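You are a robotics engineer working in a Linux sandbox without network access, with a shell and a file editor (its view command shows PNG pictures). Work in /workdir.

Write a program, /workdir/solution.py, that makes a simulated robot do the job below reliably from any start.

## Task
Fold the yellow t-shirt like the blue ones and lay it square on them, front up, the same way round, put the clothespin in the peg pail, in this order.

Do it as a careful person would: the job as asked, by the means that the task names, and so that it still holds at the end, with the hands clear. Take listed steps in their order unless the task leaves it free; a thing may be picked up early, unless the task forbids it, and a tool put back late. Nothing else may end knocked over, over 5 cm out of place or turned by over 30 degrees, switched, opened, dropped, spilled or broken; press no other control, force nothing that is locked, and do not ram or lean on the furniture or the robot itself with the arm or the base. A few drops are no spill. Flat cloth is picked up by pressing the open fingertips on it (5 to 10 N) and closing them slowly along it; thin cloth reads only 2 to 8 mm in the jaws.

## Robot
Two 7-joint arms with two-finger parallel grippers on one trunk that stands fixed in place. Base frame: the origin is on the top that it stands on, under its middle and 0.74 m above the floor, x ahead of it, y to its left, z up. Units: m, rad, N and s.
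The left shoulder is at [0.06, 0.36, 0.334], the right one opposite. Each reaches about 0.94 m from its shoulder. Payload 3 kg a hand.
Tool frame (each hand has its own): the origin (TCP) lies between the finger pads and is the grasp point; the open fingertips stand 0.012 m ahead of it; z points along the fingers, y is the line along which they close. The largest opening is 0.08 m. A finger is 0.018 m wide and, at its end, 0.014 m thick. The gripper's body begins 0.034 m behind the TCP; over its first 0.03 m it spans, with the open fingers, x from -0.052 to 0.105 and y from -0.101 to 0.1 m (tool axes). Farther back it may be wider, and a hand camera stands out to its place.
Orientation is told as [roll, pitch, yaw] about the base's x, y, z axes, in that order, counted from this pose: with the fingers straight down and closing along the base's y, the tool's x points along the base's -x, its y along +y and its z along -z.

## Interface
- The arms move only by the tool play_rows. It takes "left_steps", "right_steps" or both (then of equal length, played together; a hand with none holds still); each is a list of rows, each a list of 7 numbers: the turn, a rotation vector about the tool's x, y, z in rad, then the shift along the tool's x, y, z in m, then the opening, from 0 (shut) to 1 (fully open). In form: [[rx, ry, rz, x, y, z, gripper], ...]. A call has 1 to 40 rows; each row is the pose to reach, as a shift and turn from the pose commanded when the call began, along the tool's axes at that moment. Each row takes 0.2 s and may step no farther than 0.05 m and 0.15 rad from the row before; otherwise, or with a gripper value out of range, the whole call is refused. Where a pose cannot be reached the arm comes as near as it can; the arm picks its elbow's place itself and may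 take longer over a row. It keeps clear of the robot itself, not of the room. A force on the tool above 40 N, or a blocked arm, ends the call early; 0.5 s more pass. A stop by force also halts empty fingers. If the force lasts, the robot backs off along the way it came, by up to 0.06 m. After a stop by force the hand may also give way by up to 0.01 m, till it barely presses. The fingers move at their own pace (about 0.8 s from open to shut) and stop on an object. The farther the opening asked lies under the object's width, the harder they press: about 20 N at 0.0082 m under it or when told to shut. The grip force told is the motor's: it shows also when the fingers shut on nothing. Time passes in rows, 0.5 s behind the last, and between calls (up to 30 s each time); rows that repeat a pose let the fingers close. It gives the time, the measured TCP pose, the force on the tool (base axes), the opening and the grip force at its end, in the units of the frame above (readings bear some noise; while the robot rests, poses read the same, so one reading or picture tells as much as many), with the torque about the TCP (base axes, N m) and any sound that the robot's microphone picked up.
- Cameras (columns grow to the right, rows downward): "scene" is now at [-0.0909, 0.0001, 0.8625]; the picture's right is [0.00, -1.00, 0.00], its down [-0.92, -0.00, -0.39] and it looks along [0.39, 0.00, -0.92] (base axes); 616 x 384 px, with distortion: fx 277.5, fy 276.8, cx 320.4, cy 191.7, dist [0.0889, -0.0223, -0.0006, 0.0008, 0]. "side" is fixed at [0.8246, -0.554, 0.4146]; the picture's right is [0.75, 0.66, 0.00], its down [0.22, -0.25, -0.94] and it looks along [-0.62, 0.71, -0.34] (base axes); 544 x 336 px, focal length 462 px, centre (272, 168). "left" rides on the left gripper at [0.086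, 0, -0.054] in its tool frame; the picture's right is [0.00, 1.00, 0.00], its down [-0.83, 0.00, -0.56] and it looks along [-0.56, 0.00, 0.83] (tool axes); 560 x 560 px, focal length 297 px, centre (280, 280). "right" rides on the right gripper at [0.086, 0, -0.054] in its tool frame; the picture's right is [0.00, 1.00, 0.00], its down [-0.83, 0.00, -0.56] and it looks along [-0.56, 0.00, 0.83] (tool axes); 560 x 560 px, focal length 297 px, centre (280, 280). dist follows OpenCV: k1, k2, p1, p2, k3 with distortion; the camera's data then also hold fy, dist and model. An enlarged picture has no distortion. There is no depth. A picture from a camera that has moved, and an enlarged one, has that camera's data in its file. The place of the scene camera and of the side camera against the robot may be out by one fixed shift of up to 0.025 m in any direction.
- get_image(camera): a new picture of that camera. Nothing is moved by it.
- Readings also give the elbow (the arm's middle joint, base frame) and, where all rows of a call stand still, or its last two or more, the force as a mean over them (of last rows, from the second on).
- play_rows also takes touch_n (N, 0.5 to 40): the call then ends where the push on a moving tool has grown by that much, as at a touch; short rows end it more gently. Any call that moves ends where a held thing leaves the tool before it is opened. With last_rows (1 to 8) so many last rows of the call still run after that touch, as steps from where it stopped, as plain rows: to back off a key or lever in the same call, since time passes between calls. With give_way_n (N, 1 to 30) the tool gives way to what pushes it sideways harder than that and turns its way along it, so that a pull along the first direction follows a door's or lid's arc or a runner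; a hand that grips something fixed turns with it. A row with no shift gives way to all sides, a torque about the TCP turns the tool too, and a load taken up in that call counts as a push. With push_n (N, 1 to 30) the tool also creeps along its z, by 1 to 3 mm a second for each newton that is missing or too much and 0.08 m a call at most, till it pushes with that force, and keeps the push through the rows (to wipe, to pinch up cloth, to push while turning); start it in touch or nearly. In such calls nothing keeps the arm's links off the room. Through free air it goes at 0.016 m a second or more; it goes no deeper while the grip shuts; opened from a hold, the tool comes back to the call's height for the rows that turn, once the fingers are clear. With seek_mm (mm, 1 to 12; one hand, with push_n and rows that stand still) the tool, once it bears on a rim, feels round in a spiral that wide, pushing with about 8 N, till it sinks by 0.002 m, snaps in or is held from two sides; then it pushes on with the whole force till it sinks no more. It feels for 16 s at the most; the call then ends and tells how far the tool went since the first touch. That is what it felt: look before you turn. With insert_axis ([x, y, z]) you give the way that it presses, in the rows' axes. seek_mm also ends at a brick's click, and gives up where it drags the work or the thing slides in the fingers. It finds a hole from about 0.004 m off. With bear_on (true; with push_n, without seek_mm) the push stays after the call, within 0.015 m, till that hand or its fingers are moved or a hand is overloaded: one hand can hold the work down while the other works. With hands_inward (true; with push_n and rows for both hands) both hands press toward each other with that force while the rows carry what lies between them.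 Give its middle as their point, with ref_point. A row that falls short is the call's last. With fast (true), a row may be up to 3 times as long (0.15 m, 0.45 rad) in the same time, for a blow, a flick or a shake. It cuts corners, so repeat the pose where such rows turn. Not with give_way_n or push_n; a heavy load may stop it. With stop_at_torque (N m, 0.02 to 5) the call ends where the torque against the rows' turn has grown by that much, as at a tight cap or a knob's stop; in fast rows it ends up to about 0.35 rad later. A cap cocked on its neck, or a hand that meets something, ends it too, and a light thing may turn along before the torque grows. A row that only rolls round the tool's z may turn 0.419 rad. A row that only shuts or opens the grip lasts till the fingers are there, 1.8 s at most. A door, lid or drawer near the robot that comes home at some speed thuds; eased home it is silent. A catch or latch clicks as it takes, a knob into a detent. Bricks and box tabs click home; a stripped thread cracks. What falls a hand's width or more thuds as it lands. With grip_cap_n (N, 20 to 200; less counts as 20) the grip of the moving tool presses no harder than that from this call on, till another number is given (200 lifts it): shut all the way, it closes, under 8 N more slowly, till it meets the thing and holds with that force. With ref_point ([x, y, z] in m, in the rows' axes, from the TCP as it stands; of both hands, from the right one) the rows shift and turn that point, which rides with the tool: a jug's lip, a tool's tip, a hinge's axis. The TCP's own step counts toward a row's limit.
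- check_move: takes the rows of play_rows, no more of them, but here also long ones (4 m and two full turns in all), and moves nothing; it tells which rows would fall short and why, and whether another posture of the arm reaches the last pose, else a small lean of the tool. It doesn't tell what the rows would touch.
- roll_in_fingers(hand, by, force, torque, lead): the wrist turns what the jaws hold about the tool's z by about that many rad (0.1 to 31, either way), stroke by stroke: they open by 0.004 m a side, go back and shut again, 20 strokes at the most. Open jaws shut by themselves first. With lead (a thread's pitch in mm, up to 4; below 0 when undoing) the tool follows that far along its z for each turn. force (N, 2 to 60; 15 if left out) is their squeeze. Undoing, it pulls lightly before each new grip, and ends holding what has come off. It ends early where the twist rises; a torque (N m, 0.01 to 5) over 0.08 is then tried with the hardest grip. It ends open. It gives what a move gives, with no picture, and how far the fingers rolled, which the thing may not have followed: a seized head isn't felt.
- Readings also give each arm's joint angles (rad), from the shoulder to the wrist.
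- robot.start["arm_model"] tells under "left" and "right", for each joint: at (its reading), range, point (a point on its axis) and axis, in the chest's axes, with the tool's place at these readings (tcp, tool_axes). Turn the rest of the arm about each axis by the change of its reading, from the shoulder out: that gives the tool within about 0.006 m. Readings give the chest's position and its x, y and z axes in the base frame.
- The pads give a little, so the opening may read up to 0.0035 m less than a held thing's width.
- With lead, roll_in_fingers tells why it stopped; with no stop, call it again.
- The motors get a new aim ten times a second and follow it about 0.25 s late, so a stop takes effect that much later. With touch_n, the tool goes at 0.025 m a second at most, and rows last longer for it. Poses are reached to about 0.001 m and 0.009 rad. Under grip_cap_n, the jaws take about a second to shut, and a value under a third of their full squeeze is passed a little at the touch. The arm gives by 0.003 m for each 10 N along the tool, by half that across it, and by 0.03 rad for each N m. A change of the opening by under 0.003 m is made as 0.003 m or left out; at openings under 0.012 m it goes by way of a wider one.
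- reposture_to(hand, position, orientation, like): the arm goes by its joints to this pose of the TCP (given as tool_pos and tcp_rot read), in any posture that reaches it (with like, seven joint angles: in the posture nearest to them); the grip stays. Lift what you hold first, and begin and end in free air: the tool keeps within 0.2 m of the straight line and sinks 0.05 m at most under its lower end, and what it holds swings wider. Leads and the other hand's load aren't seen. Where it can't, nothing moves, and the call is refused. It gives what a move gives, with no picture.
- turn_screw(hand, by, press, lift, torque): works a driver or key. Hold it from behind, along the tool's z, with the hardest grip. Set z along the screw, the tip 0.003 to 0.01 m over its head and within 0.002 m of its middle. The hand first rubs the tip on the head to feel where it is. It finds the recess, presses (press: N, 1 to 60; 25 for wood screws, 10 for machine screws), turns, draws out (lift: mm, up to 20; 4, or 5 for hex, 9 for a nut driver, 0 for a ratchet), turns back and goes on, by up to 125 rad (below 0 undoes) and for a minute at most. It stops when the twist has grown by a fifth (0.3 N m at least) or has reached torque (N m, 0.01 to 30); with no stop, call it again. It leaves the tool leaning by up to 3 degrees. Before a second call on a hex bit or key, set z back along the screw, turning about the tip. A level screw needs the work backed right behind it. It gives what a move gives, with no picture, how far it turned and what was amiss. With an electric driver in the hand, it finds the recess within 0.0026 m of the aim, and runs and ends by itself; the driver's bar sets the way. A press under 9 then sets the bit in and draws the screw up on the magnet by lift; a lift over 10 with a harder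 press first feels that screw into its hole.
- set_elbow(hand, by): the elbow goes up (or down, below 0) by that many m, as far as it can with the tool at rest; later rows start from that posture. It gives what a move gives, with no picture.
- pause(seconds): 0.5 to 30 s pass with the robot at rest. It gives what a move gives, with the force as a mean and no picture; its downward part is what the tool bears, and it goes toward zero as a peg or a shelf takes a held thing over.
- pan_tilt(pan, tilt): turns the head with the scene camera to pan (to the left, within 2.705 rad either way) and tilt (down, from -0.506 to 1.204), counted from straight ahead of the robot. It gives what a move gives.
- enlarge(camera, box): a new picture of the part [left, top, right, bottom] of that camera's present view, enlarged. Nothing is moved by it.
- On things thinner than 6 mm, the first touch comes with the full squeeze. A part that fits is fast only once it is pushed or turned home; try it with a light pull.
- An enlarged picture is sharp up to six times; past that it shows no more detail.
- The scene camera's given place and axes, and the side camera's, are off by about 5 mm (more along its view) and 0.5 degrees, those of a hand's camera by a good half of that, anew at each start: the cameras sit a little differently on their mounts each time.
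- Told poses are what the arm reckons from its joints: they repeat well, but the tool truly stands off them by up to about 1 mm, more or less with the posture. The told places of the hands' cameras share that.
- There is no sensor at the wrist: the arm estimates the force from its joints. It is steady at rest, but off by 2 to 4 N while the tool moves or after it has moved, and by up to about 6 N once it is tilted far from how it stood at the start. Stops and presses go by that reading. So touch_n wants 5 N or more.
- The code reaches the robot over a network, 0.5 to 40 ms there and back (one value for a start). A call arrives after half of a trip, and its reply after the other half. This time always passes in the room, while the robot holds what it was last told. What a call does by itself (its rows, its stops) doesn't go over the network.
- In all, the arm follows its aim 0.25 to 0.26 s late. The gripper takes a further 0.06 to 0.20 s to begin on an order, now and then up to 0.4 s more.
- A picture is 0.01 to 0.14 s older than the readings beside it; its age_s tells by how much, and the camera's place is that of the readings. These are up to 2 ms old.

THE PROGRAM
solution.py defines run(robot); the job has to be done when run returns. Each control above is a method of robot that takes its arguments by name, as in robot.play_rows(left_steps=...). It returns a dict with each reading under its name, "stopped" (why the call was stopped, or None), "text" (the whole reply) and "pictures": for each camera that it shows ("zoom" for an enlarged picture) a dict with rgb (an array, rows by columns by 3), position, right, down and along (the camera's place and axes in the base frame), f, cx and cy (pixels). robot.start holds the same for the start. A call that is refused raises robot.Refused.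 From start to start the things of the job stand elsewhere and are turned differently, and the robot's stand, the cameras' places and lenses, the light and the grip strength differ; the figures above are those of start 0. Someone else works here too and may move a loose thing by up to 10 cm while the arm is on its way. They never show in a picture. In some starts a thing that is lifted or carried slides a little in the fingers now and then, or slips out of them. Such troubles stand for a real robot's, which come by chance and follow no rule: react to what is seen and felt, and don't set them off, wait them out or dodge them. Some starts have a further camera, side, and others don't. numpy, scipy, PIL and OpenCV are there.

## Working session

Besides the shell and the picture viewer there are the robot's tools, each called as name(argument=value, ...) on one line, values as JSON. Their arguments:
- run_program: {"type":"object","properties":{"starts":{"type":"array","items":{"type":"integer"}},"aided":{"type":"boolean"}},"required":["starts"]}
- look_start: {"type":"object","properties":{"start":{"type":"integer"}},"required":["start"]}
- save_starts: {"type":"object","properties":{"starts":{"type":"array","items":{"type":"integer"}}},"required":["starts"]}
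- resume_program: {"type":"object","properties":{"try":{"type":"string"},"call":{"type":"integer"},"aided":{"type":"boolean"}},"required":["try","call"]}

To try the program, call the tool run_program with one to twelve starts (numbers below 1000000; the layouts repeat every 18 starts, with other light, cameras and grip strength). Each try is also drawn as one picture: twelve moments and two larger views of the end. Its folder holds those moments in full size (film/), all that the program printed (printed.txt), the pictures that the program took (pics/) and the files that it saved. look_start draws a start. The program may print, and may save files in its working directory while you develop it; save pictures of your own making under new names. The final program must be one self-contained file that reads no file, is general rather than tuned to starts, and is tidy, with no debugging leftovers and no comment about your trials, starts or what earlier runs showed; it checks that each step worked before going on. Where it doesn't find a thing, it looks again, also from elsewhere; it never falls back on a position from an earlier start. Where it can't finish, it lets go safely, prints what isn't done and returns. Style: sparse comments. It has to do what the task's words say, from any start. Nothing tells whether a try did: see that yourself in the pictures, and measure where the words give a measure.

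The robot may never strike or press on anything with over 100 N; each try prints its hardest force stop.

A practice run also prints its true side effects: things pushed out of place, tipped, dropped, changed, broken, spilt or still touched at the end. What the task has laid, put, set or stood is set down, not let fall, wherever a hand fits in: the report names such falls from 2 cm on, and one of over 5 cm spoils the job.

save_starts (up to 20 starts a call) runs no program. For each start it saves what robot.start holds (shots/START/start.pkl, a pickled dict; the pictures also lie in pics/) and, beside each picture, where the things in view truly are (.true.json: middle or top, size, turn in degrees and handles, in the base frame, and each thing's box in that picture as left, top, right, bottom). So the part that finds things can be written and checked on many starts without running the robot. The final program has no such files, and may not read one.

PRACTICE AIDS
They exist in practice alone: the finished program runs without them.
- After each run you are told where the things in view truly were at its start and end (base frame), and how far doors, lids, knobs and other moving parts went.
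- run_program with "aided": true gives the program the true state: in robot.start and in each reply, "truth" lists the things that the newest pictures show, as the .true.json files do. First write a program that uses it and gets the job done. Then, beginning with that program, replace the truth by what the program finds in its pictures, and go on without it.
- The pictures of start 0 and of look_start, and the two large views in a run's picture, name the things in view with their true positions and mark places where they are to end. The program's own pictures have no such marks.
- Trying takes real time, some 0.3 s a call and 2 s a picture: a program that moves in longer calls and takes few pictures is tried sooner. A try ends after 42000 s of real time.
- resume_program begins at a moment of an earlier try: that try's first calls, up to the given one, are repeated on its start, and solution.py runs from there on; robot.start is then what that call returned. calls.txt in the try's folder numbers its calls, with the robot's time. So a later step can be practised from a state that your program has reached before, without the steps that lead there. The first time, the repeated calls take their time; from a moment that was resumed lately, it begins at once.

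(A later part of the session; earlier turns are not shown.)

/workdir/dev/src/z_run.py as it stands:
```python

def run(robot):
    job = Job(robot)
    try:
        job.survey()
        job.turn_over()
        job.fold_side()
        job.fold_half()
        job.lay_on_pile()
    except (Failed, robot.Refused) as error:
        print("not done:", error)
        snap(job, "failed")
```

```bash
cd /workdir/dev; ls -la . src; cat mk.sh; cat src/a_base.py src/b_see.py
```

```text
.:
total 84
drwxr-xr-x 3 agent agent 4096 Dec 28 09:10 .
drwxr-xr-x 8 agent agent 4096 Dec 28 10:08 ..
-rw-r--r-- 1 agent agent 1584 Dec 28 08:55 cam.py
-rw-r--r-- 1 agent agent  871 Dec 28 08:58 colors.py
-rw-r--r-- 1 agent agent 1285 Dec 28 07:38 e1.py
-rw-r--r-- 1 agent agent 1091 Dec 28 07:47 e2.py
-rw-r--r-- 1 agent agent  817 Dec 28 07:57 e3.py
-rw-r--r-- 1 agent agent 1878 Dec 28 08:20 e4.py
-rw-r--r-- 1 agent agent 2830 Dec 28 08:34 e5.py
-rw-r--r-- 1 agent agent  782 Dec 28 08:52 e6.py
-rw-r--r-- 1 agent agent 4425 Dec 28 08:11 lib0.py
-rwxr-xr-x 1 agent agent   99 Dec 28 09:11 mk.sh
-rw-r--r-- 1 agent agent 5536 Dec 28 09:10 mock.py
-rw-r--r-- 1 agent agent  596 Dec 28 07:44 sheet.py
drwxr-xr-x 2 agent agent 4096 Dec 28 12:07 src
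-rw-r--r-- 1 agent agent  755 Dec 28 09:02 t_chroma.py
-rw-r--r-- 1 agent agent 1117 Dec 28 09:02 t_pile.py
-rw-r--r-- 1 agent agent 1710 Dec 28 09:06 t_plan.py
-rw-r--r-- 1 agent agent 1213 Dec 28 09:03 t_see.py

src:
total 68
drwxr-xr-x 2 agent agent  4096 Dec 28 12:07 .
drwxr-xr-x 3 agent agent  4096 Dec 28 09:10 ..
-rw-r--r-- 1 agent agent  1380 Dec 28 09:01 a_base.py
-rw-r--r-- 1 agent agent  8836 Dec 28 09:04 b_see.py
-rw-r--r-- 1 agent agent  3680 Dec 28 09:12 c_plan.py
-rw-r--r-- 1 agent agent  7050 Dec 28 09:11 d_arms.py
-rw-r--r-- 1 agent agent 10655 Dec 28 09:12 e_fold.py
-rw-r--r-- 1 agent agent  3445 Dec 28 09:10 y_debug.py
-rw-r--r-- 1 agent agent  6904 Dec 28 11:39 z_exp.py
-rw-r--r-- 1 agent agent  3139 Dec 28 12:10 z_pin0.py
-rw-r--r-- 1 agent agent   273 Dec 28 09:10 z_run.py
#!/bin/bash
cd /workdir/dev; cat src/[a-x]_*.py src/y_debug.py ${1:-src/z_run.py} > ../solution.py
"""Folds the yellow t-shirt, lays it on the blue pile, then puts the clothespin in the peg pail."""
import cv2
import numpy as np
from scipy import ndimage
from scipy.spatial.transform import Rotation

HANDS = ("left", "right")
SHOULDER = {"left": np.array([0.06, 0.36, 0.334]), "right": np.array([0.06, -0.36, 0.334])}
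UP = np.array([0.0, 0.0, 1.0])
LAYER = 0.0016
PILE_TOP = 0.042
PAIL_TOP, PAIL_RADIUS = 0.085, 0.06

CELL = 0.002
GRID = np.stack(np.meshgrid(np.arange(-0.2, 1.0, CELL), np.arange(-0.8, 0.9, CELL), indexing="ij"), -1)


class Failed(Exception):
    pass


def unit(angle):
    return np.array([np.cos(angle), np.sin(angle)])


def heading(vector):
    return np.arctan2(vector[1], vector[0])


def wrap(angle, middle=0.0):
    return (angle - middle + np.pi) % (2 * np.pi) - np.pi + middle


class Frame:
    """A place on the table: u runs along the angle, w to the left of it."""

    def __init__(self, origin, angle):
        self.origin, self.angle = np.array(origin[:2], float), angle
        self.axes = np.array([unit(angle), unit(angle + np.pi / 2)])

    def at(self, u, w, z=0.0):
        return np.append(self.origin + np.array([u, w]) @ self.axes, z)

    def local(self, points):
        return (np.asarray(points)[..., :2] - self.origin) @ self.axes.T

    def moved(self, u, w, turn=0.0):
        return Frame(self.at(u, w), self.angle + turn)


# Seeing

def project(camera, points):
    offset = points - np.asarray(camera["position"])
    depth = offset @ camera["along"]
    x, y = (offset @ camera[axis] / np.maximum(depth, 1e-3) for axis in ("right", "down"))
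    r2 = x * x + y * y
    valid = (depth > 0.02) & (r2 < 3)
    if camera.get("dist") is not None:
        k1, k2, p1, p2, k3 = camera["dist"]
        k = 1 + r2 * (k1 + r2 * (k2 + r2 * k3))
        x, y = x * k + 2 * p1 * x * y + p2 * (r2 + 2 * x * x), y * k + p1 * (r2 + 2 * y * y) + 2 * p2 * x * y
    pixels = np.stack([camera["cx"] + camera["f"] * x, camera["cy"] + camera.get("fy", camera["f"]) * y], -1)
    return np.where(valid[..., None], pixels - 0.5, -9.0).astype(np.float32)


class View:
    """A picture laid out on the grid as if all of it lay at height z, sorted by colour."""

    def __init__(self, camera, z):
        self.camera = camera
        pixels = project(camera, np.dstack([GRID, np.full(GRID.shape[:2], z)]))
        picture = cv2.GaussianBlur(camera["rgb"].astype(np.float32), (0, 0), 0.9)
        rows, columns = picture.shape[:2]
        self.seen = (pixels.min(-1) > 1) & (pixels[..., 0] < columns - 2) & (pixels[..., 1] < rows - 2)
        red, self.light, blue = cv2.split(np.log(cv2.remap(picture, pixels, None, cv2.INTER_LINEAR) + 3))
        green, warm = self.light - (red + blue) / 2, red - blue
        # The table's own colour takes the colour cast out.
        plain = self.seen & (np.abs(green - 0.16) < 0.09) & (np.abs(warm) < 0.3)
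        if plain.sum() > 500:
            green, warm = green - np.median(green[plain]) + 0.14, warm - np.median(warm[plain])
        self.yellow = self.seen & (warm > 0.75) & (green > 0.18) & (red > self.light)
        self.red = self.seen & (warm > 0.6) & (green < -0.12)
        self.cloth = self.seen & (warm > 0.5)
        self.blue = self.seen & (warm < -0.25) & (green > -0.06)
        self.table = self.seen & (np.abs(warm) < 0.25) & (green > 0.06)
        self.wood = self.seen & (warm > 0.27) & (green > -0.1) & (green < 0.16)
        self.pale = self.seen & (np.abs(warm - 0.1) < 0.35) & (green < 0.085)


def blob(mask, weight=None):
    """The connected part of the mask that holds the most weight, with its holes filled."""
    labels, count = ndimage.label(ndimage.binary_opening(mask))
    if not count:
        return np.zeros_like(mask)
    totals = np.bincount(labels.ravel(), (mask if weight is None else weight).ravel())
    return ndimage.binary_fill_holes(labels == 1 + np.argmax(totals[1:]))


def fuse(views, colour):
    """Where the views on average put a colour; cells that a view can't judge don't count."""
    votes, known = np.zeros((2, *GRID.shape[:2]), np.float32)
    for view in views:
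        judged = view.cloth | view.blue | view.table
        votes += cv2.GaussianBlur(getattr(view, colour).astype(np.float32), (0, 0), 2.5)
        known += cv2.GaussianBlur(judged.astype(np.float32), (0, 0), 2.5)
    anywhere = np.any([getattr(view, colour) for view in views], 0)
    return anywhere & (votes > 0.5 * known)


def cloth_in(views):
    return blob(fuse(views, "cloth"), np.any([view.yellow for view in views], 0))


def area(mask):
    return mask.sum() * CELL ** 2


def inset(mask, distance):
    return ndimage.distance_transform_edt(mask) * CELL > distance


def border(points, axis, sign, low, high):
    """The outermost points to one side, one for each slice from low to high along the other axis."""
    found = []
    for start in np.arange(low, high, 2 * CELL):
        part = points[np.abs(points[:, 1 - axis] - start - CELL) < CELL]
        if len(part):
            found.append(part[np.argmax(sign * part[:, axis])])
    if len(found) < 2:
        raise Failed("the cloth's edge is not where it should be")
    return np.array(found)


def edge(points, axis, sign, low, high):
    return np.median(border(points, axis, sign, low, high)[:, axis])


def slope(line, axis):
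    """A robust slope of a border along the given axis against the other one."""
    half = len(line) // 2
    step = line[half:2 * half] - line[:half]
    return np.median(step[:, axis] / step[:, 1 - axis])


class Shirt:
    """The flat shirt. Its frame lies at the back of the neck, with u toward the hem."""

    def __init__(self, mask):
        points = GRID[mask]
        if area(mask) < 0.08:
            raise Failed("the yellow shirt is not in view")
        middle, sample = points.mean(0), points[::23]

        def symmetry(angle):
            frame = Frame(middle, angle)
            return lookup(mask, frame.origin + frame.local(sample) * [1, -1] @ frame.axes).mean()

        frame = Frame(middle, max(np.radians(np.arange(0, 180, 1.0)), key=symmetry))
        local = frame.local(points)
        if local[np.abs(local[:, 1]) > 0.85 * np.abs(local[:, 1]).max(), 0].mean() > 0:
            frame = frame.moved(0, 0, np.pi)
        for _ in range(2):
            local = frame.local(points)
            hem = edge(local, 0, 1, -0.1, 0.1)
            sides = [border(local, 1, sign, hem - 0.22, hem - 0.02) for sign in (1, -1)]
            turn = (slope(sides[0], 1) + slope(sides[1], 1) - 2 * slope(border(local, 0, 1, -0.13, 0.13), 0)) / 4
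            left, right = (np.median(side[:, 1]) for side in sides)
            frame = frame.moved(edge(local, 0, -1, -0.02, 0.02), (left + right) / 2, turn)
        self.frame, self.points = frame, frame.local(points)
        self.length = edge(self.points, 0, 1, -0.1, 0.1)
        self.half = (left - right) / 2
        self.span = np.abs(self.points[:, 1]).max()


def lookup(image, points):
    index = np.round((points[..., :2] - GRID[0, 0]) / CELL).astype(int)
    return image[np.clip(index[..., 0], 0, image.shape[0] - 1), np.clip(index[..., 1], 0, image.shape[1] - 1)]


class Box:
    """A folded garment: the frame lies in its middle, with u from the collar toward the fold."""

    def __init__(self, mask, angle):
        points = GRID[mask]
        frame = Frame(points.mean(0), angle)
        for _ in range(3):
            local = frame.local(points)
            sides = [border(local, 1, sign, -0.08, 0.08) for sign in (1, -1)]
            far = border(local, 0, 1, -0.065, 0.065)
            left, right = (np.median(side[:, 1]) for side in sides)
            near = np.percentile(border(local, 0, -1, -0.08, 0.08)[:, 0], 25)
            turn = (slope(sides[0], 1) + slope(sides[1], 1) - slope(far, 0)) / 3
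            self.length, self.width = np.median(far[:, 0]) - near, left - right
            frame = frame.moved(near + self.length / 2, (left + right) / 2, turn)
        self.frame, self.mask, self.points = frame, mask, frame.local(points)


def find_pile(views):
    mask = fuse(views, "blue")
    mask = blob(mask, inset(mask, 0.04))
    if not 0.025 < area(mask) < 0.08:
        raise Failed("the blue pile is not in view")
    _, (a, b), degrees = cv2.minAreaRect(GRID[mask].astype(np.float32))
    box = Box(mask, np.radians(degrees if a > b else degrees + 90))
    # The collar's seams make its end the less even one.
    local, lines = box.frame.local(GRID), np.zeros(2)
    for view in views:
        relief = np.abs(ndimage.gaussian_laplace(view.light, 2.0))
        zones = [inset(view.blue, 0.014) & (np.abs(local[..., 1]) < 0.06) & (np.abs(local[..., 0] - end * 0.07) < 0.03)
                 for end in (-1, 1)]
        if min(zone.sum() for zone in zones) > 300:
            lines += [relief[zone].mean() for zone in zones]
    box = Box(mask, box.frame.angle + (np.pi if lines[1] > lines[0] else 0))
    box.lines = lines
    return box


def disc_mean(mask, inner, outer):
    span = np.arange(-int(outer / CELL), int(outer / CELL) + 1) * CELL
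    radius = np.hypot(*np.meshgrid(span, span))
    kernel = ((radius >= inner) & (radius <= outer)).astype(np.float32)
    return cv2.filter2D(mask.astype(np.float32), -1, kernel / kernel.sum())


def from_robot():
    """Each cell's distance from the feet of the arms and of the camera mast."""
    feet = [np.linalg.norm(GRID - SHOULDER[hand][:2], axis=-1) - 0.085 for hand in HANDS]
    return np.min(feet + [np.linalg.norm(GRID, axis=-1) - 0.075], 0)


def find_pail(cameras):
    """A pale round thing with table around it, at a place where no picture shows anything else."""
    around, elsewise = np.zeros((2, *GRID.shape[:2]), np.float32)
    for view in (View(camera, 0.6 * PAIL_TOP) for camera in cameras):
        known = view.table | view.cloth | view.blue
        inside = disc_mean(view.pale, 0, 0.05)
        around = np.maximum(around, (inside > 0.8) * disc_mean(known, 0.07, 0.095) * inside)
        elsewise = np.maximum(elsewise, disc_mean(known & ~view.pale, 0, 0.025))
    score = around * (elsewise < 0.5) * (from_robot() > 0.04)
    best = np.unravel_index(np.argmax(score), score.shape)
    return GRID[best] if score[best] > 0.62 else None
```

```bash
cd /workdir/dev; cat src/c_plan.py src/d_arms.py src/e_fold.py
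```

```text
# Choosing where to fold

def arm_gap(hand, own, other):
    """How far, seen from above, the other hand stays from this arm."""
    foot = SHOULDER[hand][:2]
    along = own - foot
    share = np.clip(np.sum((other - foot) * along, -1) / np.sum(along * along, -1), 0, 1)
    return np.linalg.norm(foot + share[..., None] * along - other, axis=-1)


def pair_margins(left, right, tall=None, nearest=0.28):
    """The room left, in metres, with the hands at these places; tall is given where they are down at the table."""
    apart = np.linalg.norm(left - right, axis=-1, keepdims=True)
    axis = (left - right) / apart
    across = axis[..., ::-1] * [-1, 1]
    lean = 0.055 * (apart < 0.2) * axis
    margins = []
    for hand, own, other, out in (("left", left, right, 1), ("right", right, left, -1)):
        radius = np.linalg.norm(own + out * lean - SHOULDER[hand][:2], axis=-1)
        margins += [radius - nearest, 0.8 - radius, arm_gap(hand, own + out * lean, other - out * lean) - 0.19]
        if tall is not None:
            margins += [lookup(tall, own + part) - 0.03 for part in (0.075 * across, -0.075 * across, 0.08 * out * axis)]
    return margins


def clearance(mask):
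    return ndimage.distance_transform_edt(~mask) * CELL - ndimage.distance_transform_edt(mask) * CELL


def choose_place(shirt, half, free, tall, low):
    """Where the turned-over shirt is to lie so that both hands can make every fold.

    Gives its frame, the side that is lifted, and the order in which shoulder and hem go to the left and right hand.
    """
    room, spots = clearance(~free), GRID[::5, ::5][free[::5, ::5]]
    end, best = shirt.length, (np.inf,)
    outline = [(u, w) for u in np.linspace(0, end, 5) for w in (-half, shirt.half)]
    outline += [(0, 0), (end / 2, 0), (end, 0), (0.09, shirt.span), (0.18, shirt.span - 0.05), (0.04, shirt.span - 0.06)]
    for order in (1, -1):
        for side in (1, -1):
            first = [shirt.frame.at(u, side * half)[:2] for u in (0.025, end - 0.02)][::order]
            opening = min(pair_margins(*first, tall, nearest=0.2))
            for angle in -order * np.radians(np.arange(60, 171, 5)):
                axes = Frame((0, 0), angle).axes * [[1], [side]]

                def at(u, w):
                    return spots + np.array([u, w]) @ axes

                def ends(near, far):
                    return [at(*near), at(*far)][::order]

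                margins = [np.full(len(spots), opening)] + [lookup(room, at(u, w)) for u, w in outline]
                margins += pair_margins(*ends((0.025, shirt.span + 0.01), (end - 0.02, shirt.half + 0.035)), nearest=0.25)
                margins += pair_margins(*ends((0.025, -half - 0.01), (end - 0.02, -half - 0.01)), tall)
                margins += pair_margins(*ends((0.1, shirt.span - 0.03), (end - 0.02, shirt.half - 0.02)), tall)
                margins += pair_margins(at(0.85 * end, -side * (half - 0.022)), at(0.85 * end, side * (half - 0.022)), nearest=0.3)
                for u in (0.02, end):
                    margins += pair_margins(at(u, -side * (half - 0.022)), at(u, side * (half - 0.022)), tall)
                    margins += [lookup(low, at(u, w * (half + 0.065))) - 0.02 for w in (1, -1)]
                risk = np.exp(-np.clip(margins, -0.2, 0.2) / 0.012).sum(0)
                index = np.argmin(risk)
                if risk[index] < best[0]:
                    best = (risk[index], Frame(spots[index], angle), side, order, np.array(margins)[:, index])
    note("plan", risk=best[0], at=best[1].origin, angle=np.degrees(best[1].angle), side=best[2], order=best[3], least=best[4].min(), which=np.argsort(best[4])[:4])
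    return best[1:4]


# Moving. A pose is [x, y, z, roll, pitch, yaw, opening]; a pitch above 0 leans the wrist away from the hand's camera.

def axes_of(pose):
    return Rotation.from_euler("xyz", pose[3:6]).as_matrix() @ np.diag([-1.0, 1.0, -1.0])


def from_foot(hand, point):
    return point[:2] - SHOULDER[hand][:2]


def pose_at(hand, point, yaw, pitch=0.0, opening=0.0, roll=0.0):
    """The yaw is counted so that the way to it stays within the last joint's range."""
    middle = heading(from_foot(hand, point)) + (-0.8 if hand == "left" else 0.8)
    return np.array([*point, roll, pitch, wrap(yaw, middle), opening])


def stretch(hand, pose):
    """The distance from the shoulder to the wrist joint."""
    along = axes_of(pose)[:, 2]
    offset = pose[:3] - 0.207 * along - SHOULDER[hand]
    return np.hypot(offset @ along, np.linalg.norm(np.cross(offset, along)) - 0.088)


def leaned(hand, pose, low=-0.3, high=0.6):
    """The pose with its pitch changed as little as the arm's reach demands."""
    tries = np.tile(pose, (40, 1))
    tries[:, 4] = np.linspace(low, high, 40)
    tries = np.vstack([pose, tries])
    short = np.array([max(0.0, 0.232 - stretch(hand, one), stretch(hand, one) - 0.705) for one in tries])
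    return tries[np.argmin(50 * short + np.abs(tries[:, 4] - pose[4]))]


def pair(left, right, axis=None, pitch=(0.0, 0.0), opening=0.0):
    """Poses for both hands that close across the axis from the right to the left one, cameras outward."""
    axis = heading(left - right) if axis is None else axis
    return np.array([pose_at("left", left, axis + np.pi, pitch[0], opening),
                     pose_at("right", right, axis, pitch[1], opening)])


def shifted(poses, by, opening=None):
    poses = np.array(poses)
    poses[..., :3] += by
    if opening is not None:
        poses[..., 6] = opening
    return poses


def backed_off(poses, distance):
    return np.array([shifted(pose, -distance * axes_of(pose)[:, 2]) for pose in poses])


def within_reach(poses, near=0.31):
    """Both poses shifted alike until neither is close to its arm's foot, folded up or at full stretch."""
    for _ in range(8):
        for index, hand in enumerate(HANDS):
            offset, length = from_foot(hand, poses[index]), stretch(hand, poses[index])
            push = max(near - np.linalg.norm(offset), 0.24 - length, 0) - max(length - 0.705, 0)
            poses = shifted(poses, np.append(push * unit(heading(offset)), 0))
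    return poses


def swing(start, goal):
    """The way between two pairs of poses on which the hands circle each other and keep off the arms' feet."""
    lines = [poses[0, :2] - poses[1, :2] for poses in (start, goal)]
    angles, lengths = [wrap(heading(line), np.pi / 2) for line in lines], np.linalg.norm(lines, axis=1)
    radii = [[np.linalg.norm(from_foot(hand, pose)) for hand, pose in zip(HANDS, poses)] for poses in (start, goal)]
    count, way = 2 + int(max(abs(angles[1] - angles[0]) / 0.25, np.abs(goal - start)[:, :2].max() / 0.08)), []
    for share in np.linspace(0, 1, count + 1)[1:-1]:
        poses = start + share * (goal - start)
        arm = np.interp(share, (0, 1), lengths) / 2 * unit(np.interp(share, (0, 1), angles))
        poses[:, :2] = poses[:, :2].mean(0) + [arm, -arm]
        near = np.interp(share, (0, 0.3, 0.7, 1), (min(*radii[0], 0.33), 0.33, 0.33, min(*radii[1], 0.33)))
        way.append(within_reach(poses, near))
    return way + [goal]


class Arms:
    def __init__(self, robot):
        self.robot, self.state = robot, robot.start
        self.opening = {hand: min(1.0, self.state[hand + "_opening"] / 0.08) for hand in HANDS}

    def pose(self, hand):
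        roll, pitch, yaw = self.state[hand + "_tcp_rot"]
        return pose_at(hand, np.array(self.state[hand + "_tool_pos"]), yaw, pitch, self.opening[hand], roll)

    def poses(self, hands=HANDS):
        return np.array([self.pose(hand) for hand in hands])

    def picture(self, camera):
        return self.robot.get_image(camera=camera)["pictures"][camera]

    def rows(self, hand, poses):
        start = self.pose(hand)
        axes = axes_of(start)
        return [[*map(float, Rotation.from_matrix(axes.T @ axes_of(pose)).as_rotvec()),
                 *map(float, axes.T @ (pose[:3] - start[:3])), float(np.clip(pose[6], 0, 1))] for pose in poses]

    def move(self, way, hands=HANDS, step=0.045, turn=0.12, **options):
        """Goes through the way's points, each of them a pose for every hand named. Gives the reason of a stop."""
        way = [np.reshape(poses, (len(hands), 7)) for poses in way]
        dense = [self.poses(hands)]
        for goal in way:
            start = dense[-1]
            change = goal - start
            count = max(np.linalg.norm(change[:, :3], axis=1).max() / step, np.abs(change[:, 3:6]).sum(1).max() / turn)
            for share in np.linspace(0, 1, int(np.ceil(max(count - 0.05, 1))) + 1)[1:]:
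                dense.append(np.column_stack([(start + share * change)[:, :6], goal[:, 6]]))
        dense = np.array(dense[1:])
        while len(dense):
            part, dense = dense[:40], dense[40:]
            steps = {hand + "_steps": self.rows(hand, part[:, index]) for index, hand in enumerate(hands)}
            self.state = self.robot.play_rows(**steps, **options)
            self.opening.update(zip(hands, part[-1, :, 6]))
            trace(self, hands, part)
            if self.state["stopped"]:
                return self.state["stopped"]
            if len(dense) and np.linalg.norm(self.poses(hands)[:, :3] - dense[0, :, :3], axis=1).max() > 0.05:
                return "fell short"
        return None

    def go(self, way, hands=HANDS, **options):
        stopped = self.move(way, hands, **options)
        if stopped:
            raise Failed(f"a move was stopped: {stopped}")

    def travel(self, goal, **options):
        self.go(swing(self.poses(), goal), **options)

    def pinch(self, hands=HANDS, force=7, wait=2):
        steps = {hand + "_steps": [[0, 0, 0, 0, 0, 0, float(self.opening[hand] * share)] for share in [1] * wait + [0.6, 0.3, 0]]
                 for hand in hands}
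        self.state = self.robot.play_rows(**steps, push_n=force)
        self.opening.update({hand: 0.0 for hand in hands})
        trace(self, hands, None)

    def let_go(self, outward, hands=HANDS):
        """Opens a little, then draws the fingers off over the cloth's edge, which smooths it out."""
        poses, outward = self.poses(hands), np.append(outward, 0)
        self.go([shifted(poses, 0, 0.2), shifted(poses, 0.012 * outward + 0.003 * UP, 0.4),
                 shifted(poses, 0.027 * outward + 0.02 * UP, 0.4), within_reach(shifted(poses, 0.025 * outward + 0.07 * UP, 0.4), 0)], hands)

    def look(self, place, axis, z=0.003):
        """Both hands' pictures of a place, from either side of it."""
        frame = Frame(place, wrap(axis, np.pi / 2))
        self.travel(within_reach(pair(frame.at(0.16, 0, 0.35), frame.at(-0.16, 0, 0.35), opening=0.45)))
        return [View(self.picture(hand), z) for hand in HANDS]


# The shirt

def corner(mask, frame, direction, distance):
    """The point that lies farthest in the direction (u, w) and still the distance inside the cloth."""
    points = frame.local(GRID[inset(mask, distance)])
    reach = points @ direction
    return points[reach > reach.max() - 0.003 * np.linalg.norm(direction)].mean(0)


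class Job:
    def __init__(self, robot):
        self.robot, self.arms = robot, Arms(robot)

    def get_ready(self):
        """Brings the hands up and round in front of the robot, along arcs about the arms' feet."""
        arms = self.arms
        start = shifted(arms.poses(), 0, 0.45)
        start[:, 2] = np.maximum(start[:, 2], 0.38)
        way = [start]
        turns = [heading(from_foot(hand, pose)) for hand, pose in zip(HANDS, start)]
        for share in np.linspace(0.2, 1, 5):
            poses = start.copy()
            for pose, hand, turn, goal in zip(poses, HANDS, turns, (0.0, 0.3)):
                radius = np.linalg.norm(from_foot(hand, pose))
                pose[:2] = SHOULDER[hand][:2] + (radius + share * (0.45 - radius)) * unit(turn + share * (goal - turn))
            way.append(poses)
        arms.go(way)

    def survey(self):
        arms = self.arms
        self.get_ready()
        scene = arms.picture("scene")
        rough = Shirt(cloth_in([View(scene, 0.003)]))
        views = arms.look(rough.frame.at(0.2, 0), np.pi / 2)
        mask = cloth_in(views)
        self.shirt = shirt = Shirt(mask)
        self.scene_error = rough.frame.at(rough.length / 2, 0) - shirt.frame.at(shirt.length / 2, 0)
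        scene["position"] = scene["position"] - self.scene_error
        show("shirt", self, mask, views, shirt.frame)
        self.pile = find_pile([View(scene, PILE_TOP - 0.006)])
        self.half = 0.091
        pail = find_pail([scene] + [view.camera for view in views])
        tall = from_robot()
        if pail is not None:
            tall = np.minimum(tall, np.linalg.norm(GRID - pail, axis=-1) - PAIL_RADIUS - 0.01)
        free = ndimage.binary_closing(np.any([view.table for view in views + [View(scene, 0)]], 0) | mask, iterations=2)
        free &= blob(free, mask) & (tall > 0)
        self.strip, self.side, self.order = choose_place(shirt, self.half, free, tall, clearance(self.pile.mask))

    def take(self, poses, hands=HANDS, **options):
        arms = self.arms
        above = [within_reach(shifted(poses, height * UP), near) for height, near in ((0.18, 0.3), (0.09, 0), (0.03, 0))]
        arms.go(swing(arms.poses(), above[0]) + above[1:] + [shifted(poses, 0.008 * UP), poses])
        arms.pinch(hands, **options)
        snap(self, "pinched")

    def ends(self, shoulder, hem, axis=None, pitch=(0.0, 0.0), opening=0.0):
        """Poses for the hand at the shoulder and the hand at the hem."""
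        axis = None if axis is None else axis + (np.pi if self.order == 1 else 0)
        poses = pair(*[shoulder, hem][::self.order], axis, pitch[::self.order], opening)
        return np.array([leaned(hand, pose) for hand, pose in zip(HANDS, poses)])

    def turn_over(self):
        """Lifts the shirt by one fold line, so that this side falls to its back, and lays it front down."""
        arms, shirt, strip, side, half = self.arms, self.shirt, self.strip, self.side, self.half
        top = edge(shirt.points, 0, -1, side * half - 0.006, side * half + 0.006) + 0.02
        bottom = shirt.length - 0.02
        grasp = self.ends(shirt.frame.at(top, side * half, 0.019), shirt.frame.at(bottom, side * half, 0.019),
                          pitch=(0.15, 0.0), opening=0.45)
        grasp[:, 2] += 0.004 * np.abs(grasp[:, 4])
        self.take(grasp)
        pitch = grasp[::self.order, 4]

        def over(near, far, z):
            slack = bottom - top - np.sqrt((bottom - top) ** 2 - (near - far) ** 2)
            return self.ends(strip.at(top, side * near, z), strip.at(bottom - slack, side * far, z), pitch=pitch)

        held = arms.poses()
        inward = shirt.frame.at(0.0, -side * 0.02) - shirt.frame.at(0, 0)
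        lifted = [within_reach(shifted(held, inward + (z - 0.018) * UP), near) for z, near in ((0.1, 0.25), (0.24, 0.3), (0.385, 0.31))]
        start = over(shirt.span + 0.015, shirt.half + 0.04, 0.375)
        arms.go(lifted, step=0.04)
        snap(self, "lifted")
        arms.go(swing(arms.poses(), start), step=0.04)
        snap(self, "carried")
        arms.go([over(shirt.span - 0.03, shirt.half + 0.04, 0.325), over(shirt.half + 0.025, shirt.half + 0.025, 0.28),
                 over(shirt.half - 0.025, shirt.half - 0.025, 0.24)], step=0.025)
        snap(self, "touching")
        arms.go([over(-half + 0.02, -half + 0.02, 0.045), over(-half - 0.005, -half - 0.005, 0.023)], step=0.03)
        snap(self, "laid")
        arms.let_go(-side * strip.axes[1])

    def fold_side(self):
        """Folds the other side and its sleeve over onto the back."""
        arms, side, half, length = self.arms, self.side, self.half, self.shirt.length
        views = arms.look(self.strip.at(length / 2, side * 0.04), self.strip.angle + (np.pi if self.order == 1 else 0))
        mask, strip = cloth_in(views), self.strip
        for _ in range(2):
            line = border(strip.local(GRID[mask]), 1, -side, 0.05, length - 0.03)
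            strip = strip.moved(length / 2, np.median(line[:, 1]) + side * half, slope(line, 1)).moved(-length / 2, 0)
        self.strip = strip
        show("turned", self, mask, views, strip)
        sleeve, hem = corner(mask, strip, np.array([0.15, side]), 0.02), corner(mask, strip, np.array([1, side]), 0.02)
        note("side", sleeve=sleeve, hem=hem)
        grasp = self.ends(strip.at(*sleeve, 0.019), strip.at(*hem, 0.019), strip.angle, opening=0.42)
        self.take(grasp)

        def at(point, turn):
            radius = side * point[1] - half
            reach = radius * np.cos(turn) + 0.012 * turn / np.pi
            return strip.at(point[0], side * (half + reach), 0.017 + 0.7 * radius * np.sin(turn) + 0.008 * turn / np.pi)

        way = [self.ends(at(sleeve, turn), at(hem, turn), strip.angle, grasp[::self.order, 4]) for turn in np.linspace(0, np.pi, 9)[1:]]
        arms.go(way, step=0.03)
        snap(self, "side over")
        arms.let_go(-side * strip.axes[1])

    def close_pair(self, frame, u, w, z, opening=0.0):
        """Both hands side by side, closing along u and leaning apart; u and w are given for the left and the right one."""
        poses = pair(frame.at(u[0], w[0], z), frame.at(u[1], w[1], z), frame.angle + np.pi / 2, (-0.25, -0.25), opening)
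        return poses

    def fold_half(self):
        """Folds the collar's half onto the hem's."""
        arms, strip, length = self.arms, self.strip, self.shirt.length
        views = arms.look(strip.at(length / 2, 0), strip.angle + (np.pi if self.order == 1 else 0), 0.005)
        mask = cloth_in(views)
        frame = strip.moved(length / 2, 0, np.pi)
        for _ in range(2):
            sides = [border(frame.local(GRID[mask]), 1, sign, -0.18, 0.18) for sign in (1, -1)]
            frame = frame.moved(0, np.mean([np.median(side[:, 1]) for side in sides]), np.mean([slope(side, 1) for side in sides]))
        show("strip", self, mask, views, frame)
        points = frame.local(GRID[mask])
        w = np.array([edge(points, 1, sign, 0.15, 0.2) - sign * 0.022 for sign in (1, -1)])
        w = w.mean() + np.array([1, -1]) * max(0.064, (w[0] - w[1]) / 2)
        top = np.array([edge(points, 0, 1, one - 0.01, one + 0.01) for one in w])
        hem = np.array([edge(points, 0, -1, one - 0.01, one + 0.01) for one in w])
        lower = np.mean([edge(points, 1, sign, -0.2, -0.15) for sign in (1, -1)])
        note("half", w=w, top=top, hem=hem, lower=lower)
        start, goal = top - 0.026, hem + 0.026 + 0.008
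        self.take(self.close_pair(frame, start, w, 0.023, 0.45))
        way = []
        for turn in np.linspace(0, np.pi, 11)[1:]:
            share = (1 - np.cos(turn)) / 2
            z = 0.018 + 0.3 * (start - goal).mean() * np.sin(turn) + 0.012 * share
            way.append(self.close_pair(frame, start + share * (goal - start), w + share * (lower - w.mean()), z))
        way[3:-1] = [within_reach(poses, 0) for poses in way[3:-1]]
        arms.go(way[:5], step=0.035)
        snap(self, "half up")
        arms.go(way[5:], step=0.035)
        snap(self, "half over")
        arms.let_go(-frame.axes[0])
        self.bundle = frame.moved((hem.mean() + (top + hem).mean() / 2) / 2, 0)

    def lay_on_pile(self):
        """Lifts the folded shirt by its open end and lays it on the pile, the fold first."""
        arms = self.arms
        views = arms.look(self.pile.frame.origin, self.pile.frame.angle + np.pi / 2, PILE_TOP - 0.004)
        self.pile = pile = find_pile(views)
        show("pile", self, pile.mask, views, pile.frame)
        views = arms.look(self.bundle.origin, self.bundle.angle + np.pi / 2, 0.01)
        bundle = Box(cloth_in(views), self.bundle.angle)
        show("bundle", self, bundle.mask, views, bundle.frame)
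        note("bundle", length=bundle.length, width=bundle.width)
        w = np.array([1, -1]) * max(0.064, bundle.width / 2 - 0.024)
        u = np.full(2, np.mean([edge(bundle.points, 0, -1, one - 0.01, one + 0.01) for one in w]) + 0.028)
        self.take(self.close_pair(bundle.frame, u, w, 0.03, 0.5), wait=3)
        hang = bundle.length / 2 - u[0]
        arms.go([within_reach(self.close_pair(bundle.frame, u + 0.25 * hang, w, 0.03 + 0.5 * hang), 0)], step=0.03)
        snap(self, "peeling")
        arms.go([within_reach(self.close_pair(bundle.frame, u + 0.7 * hang, w, 0.03 + hang)), within_reach(self.close_pair(bundle.frame, u + 0.8 * hang, w, 0.31))], step=0.035)
        snap(self, "hanging")

        def over(ahead, height):
            poses = self.close_pair(pile.frame, u + ahead, w, PILE_TOP + height)
            return np.array([leaned(hand, pose, -0.85, -0.25) for hand, pose in zip(HANDS, poses)])

        arms.travel(over(hang, hang + 0.05), step=0.04)
        snap(self, "above pile")
        arms.go([over(hang, hang + 0.01), over(hang - 0.04, hang - 0.015), over(0.08, 0.105)], step=0.025)
        snap(self, "laying")
        arms.go([over(0.005, 0.03)], step=0.025)
        snap(self, "on pile")
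        arms.let_go(-pile.frame.axes[0])
        views = arms.look(pile.frame.origin, pile.frame.angle + np.pi / 2, PILE_TOP + 0.012)
        laid = Box(cloth_in(views), pile.frame.angle)
        show("laid", self, laid.mask, views, pile.frame)
        note("laid", length=laid.length, width=laid.width, off=pile.frame.local(laid.frame.origin), turn=np.degrees(laid.frame.angle - pile.frame.angle))
```

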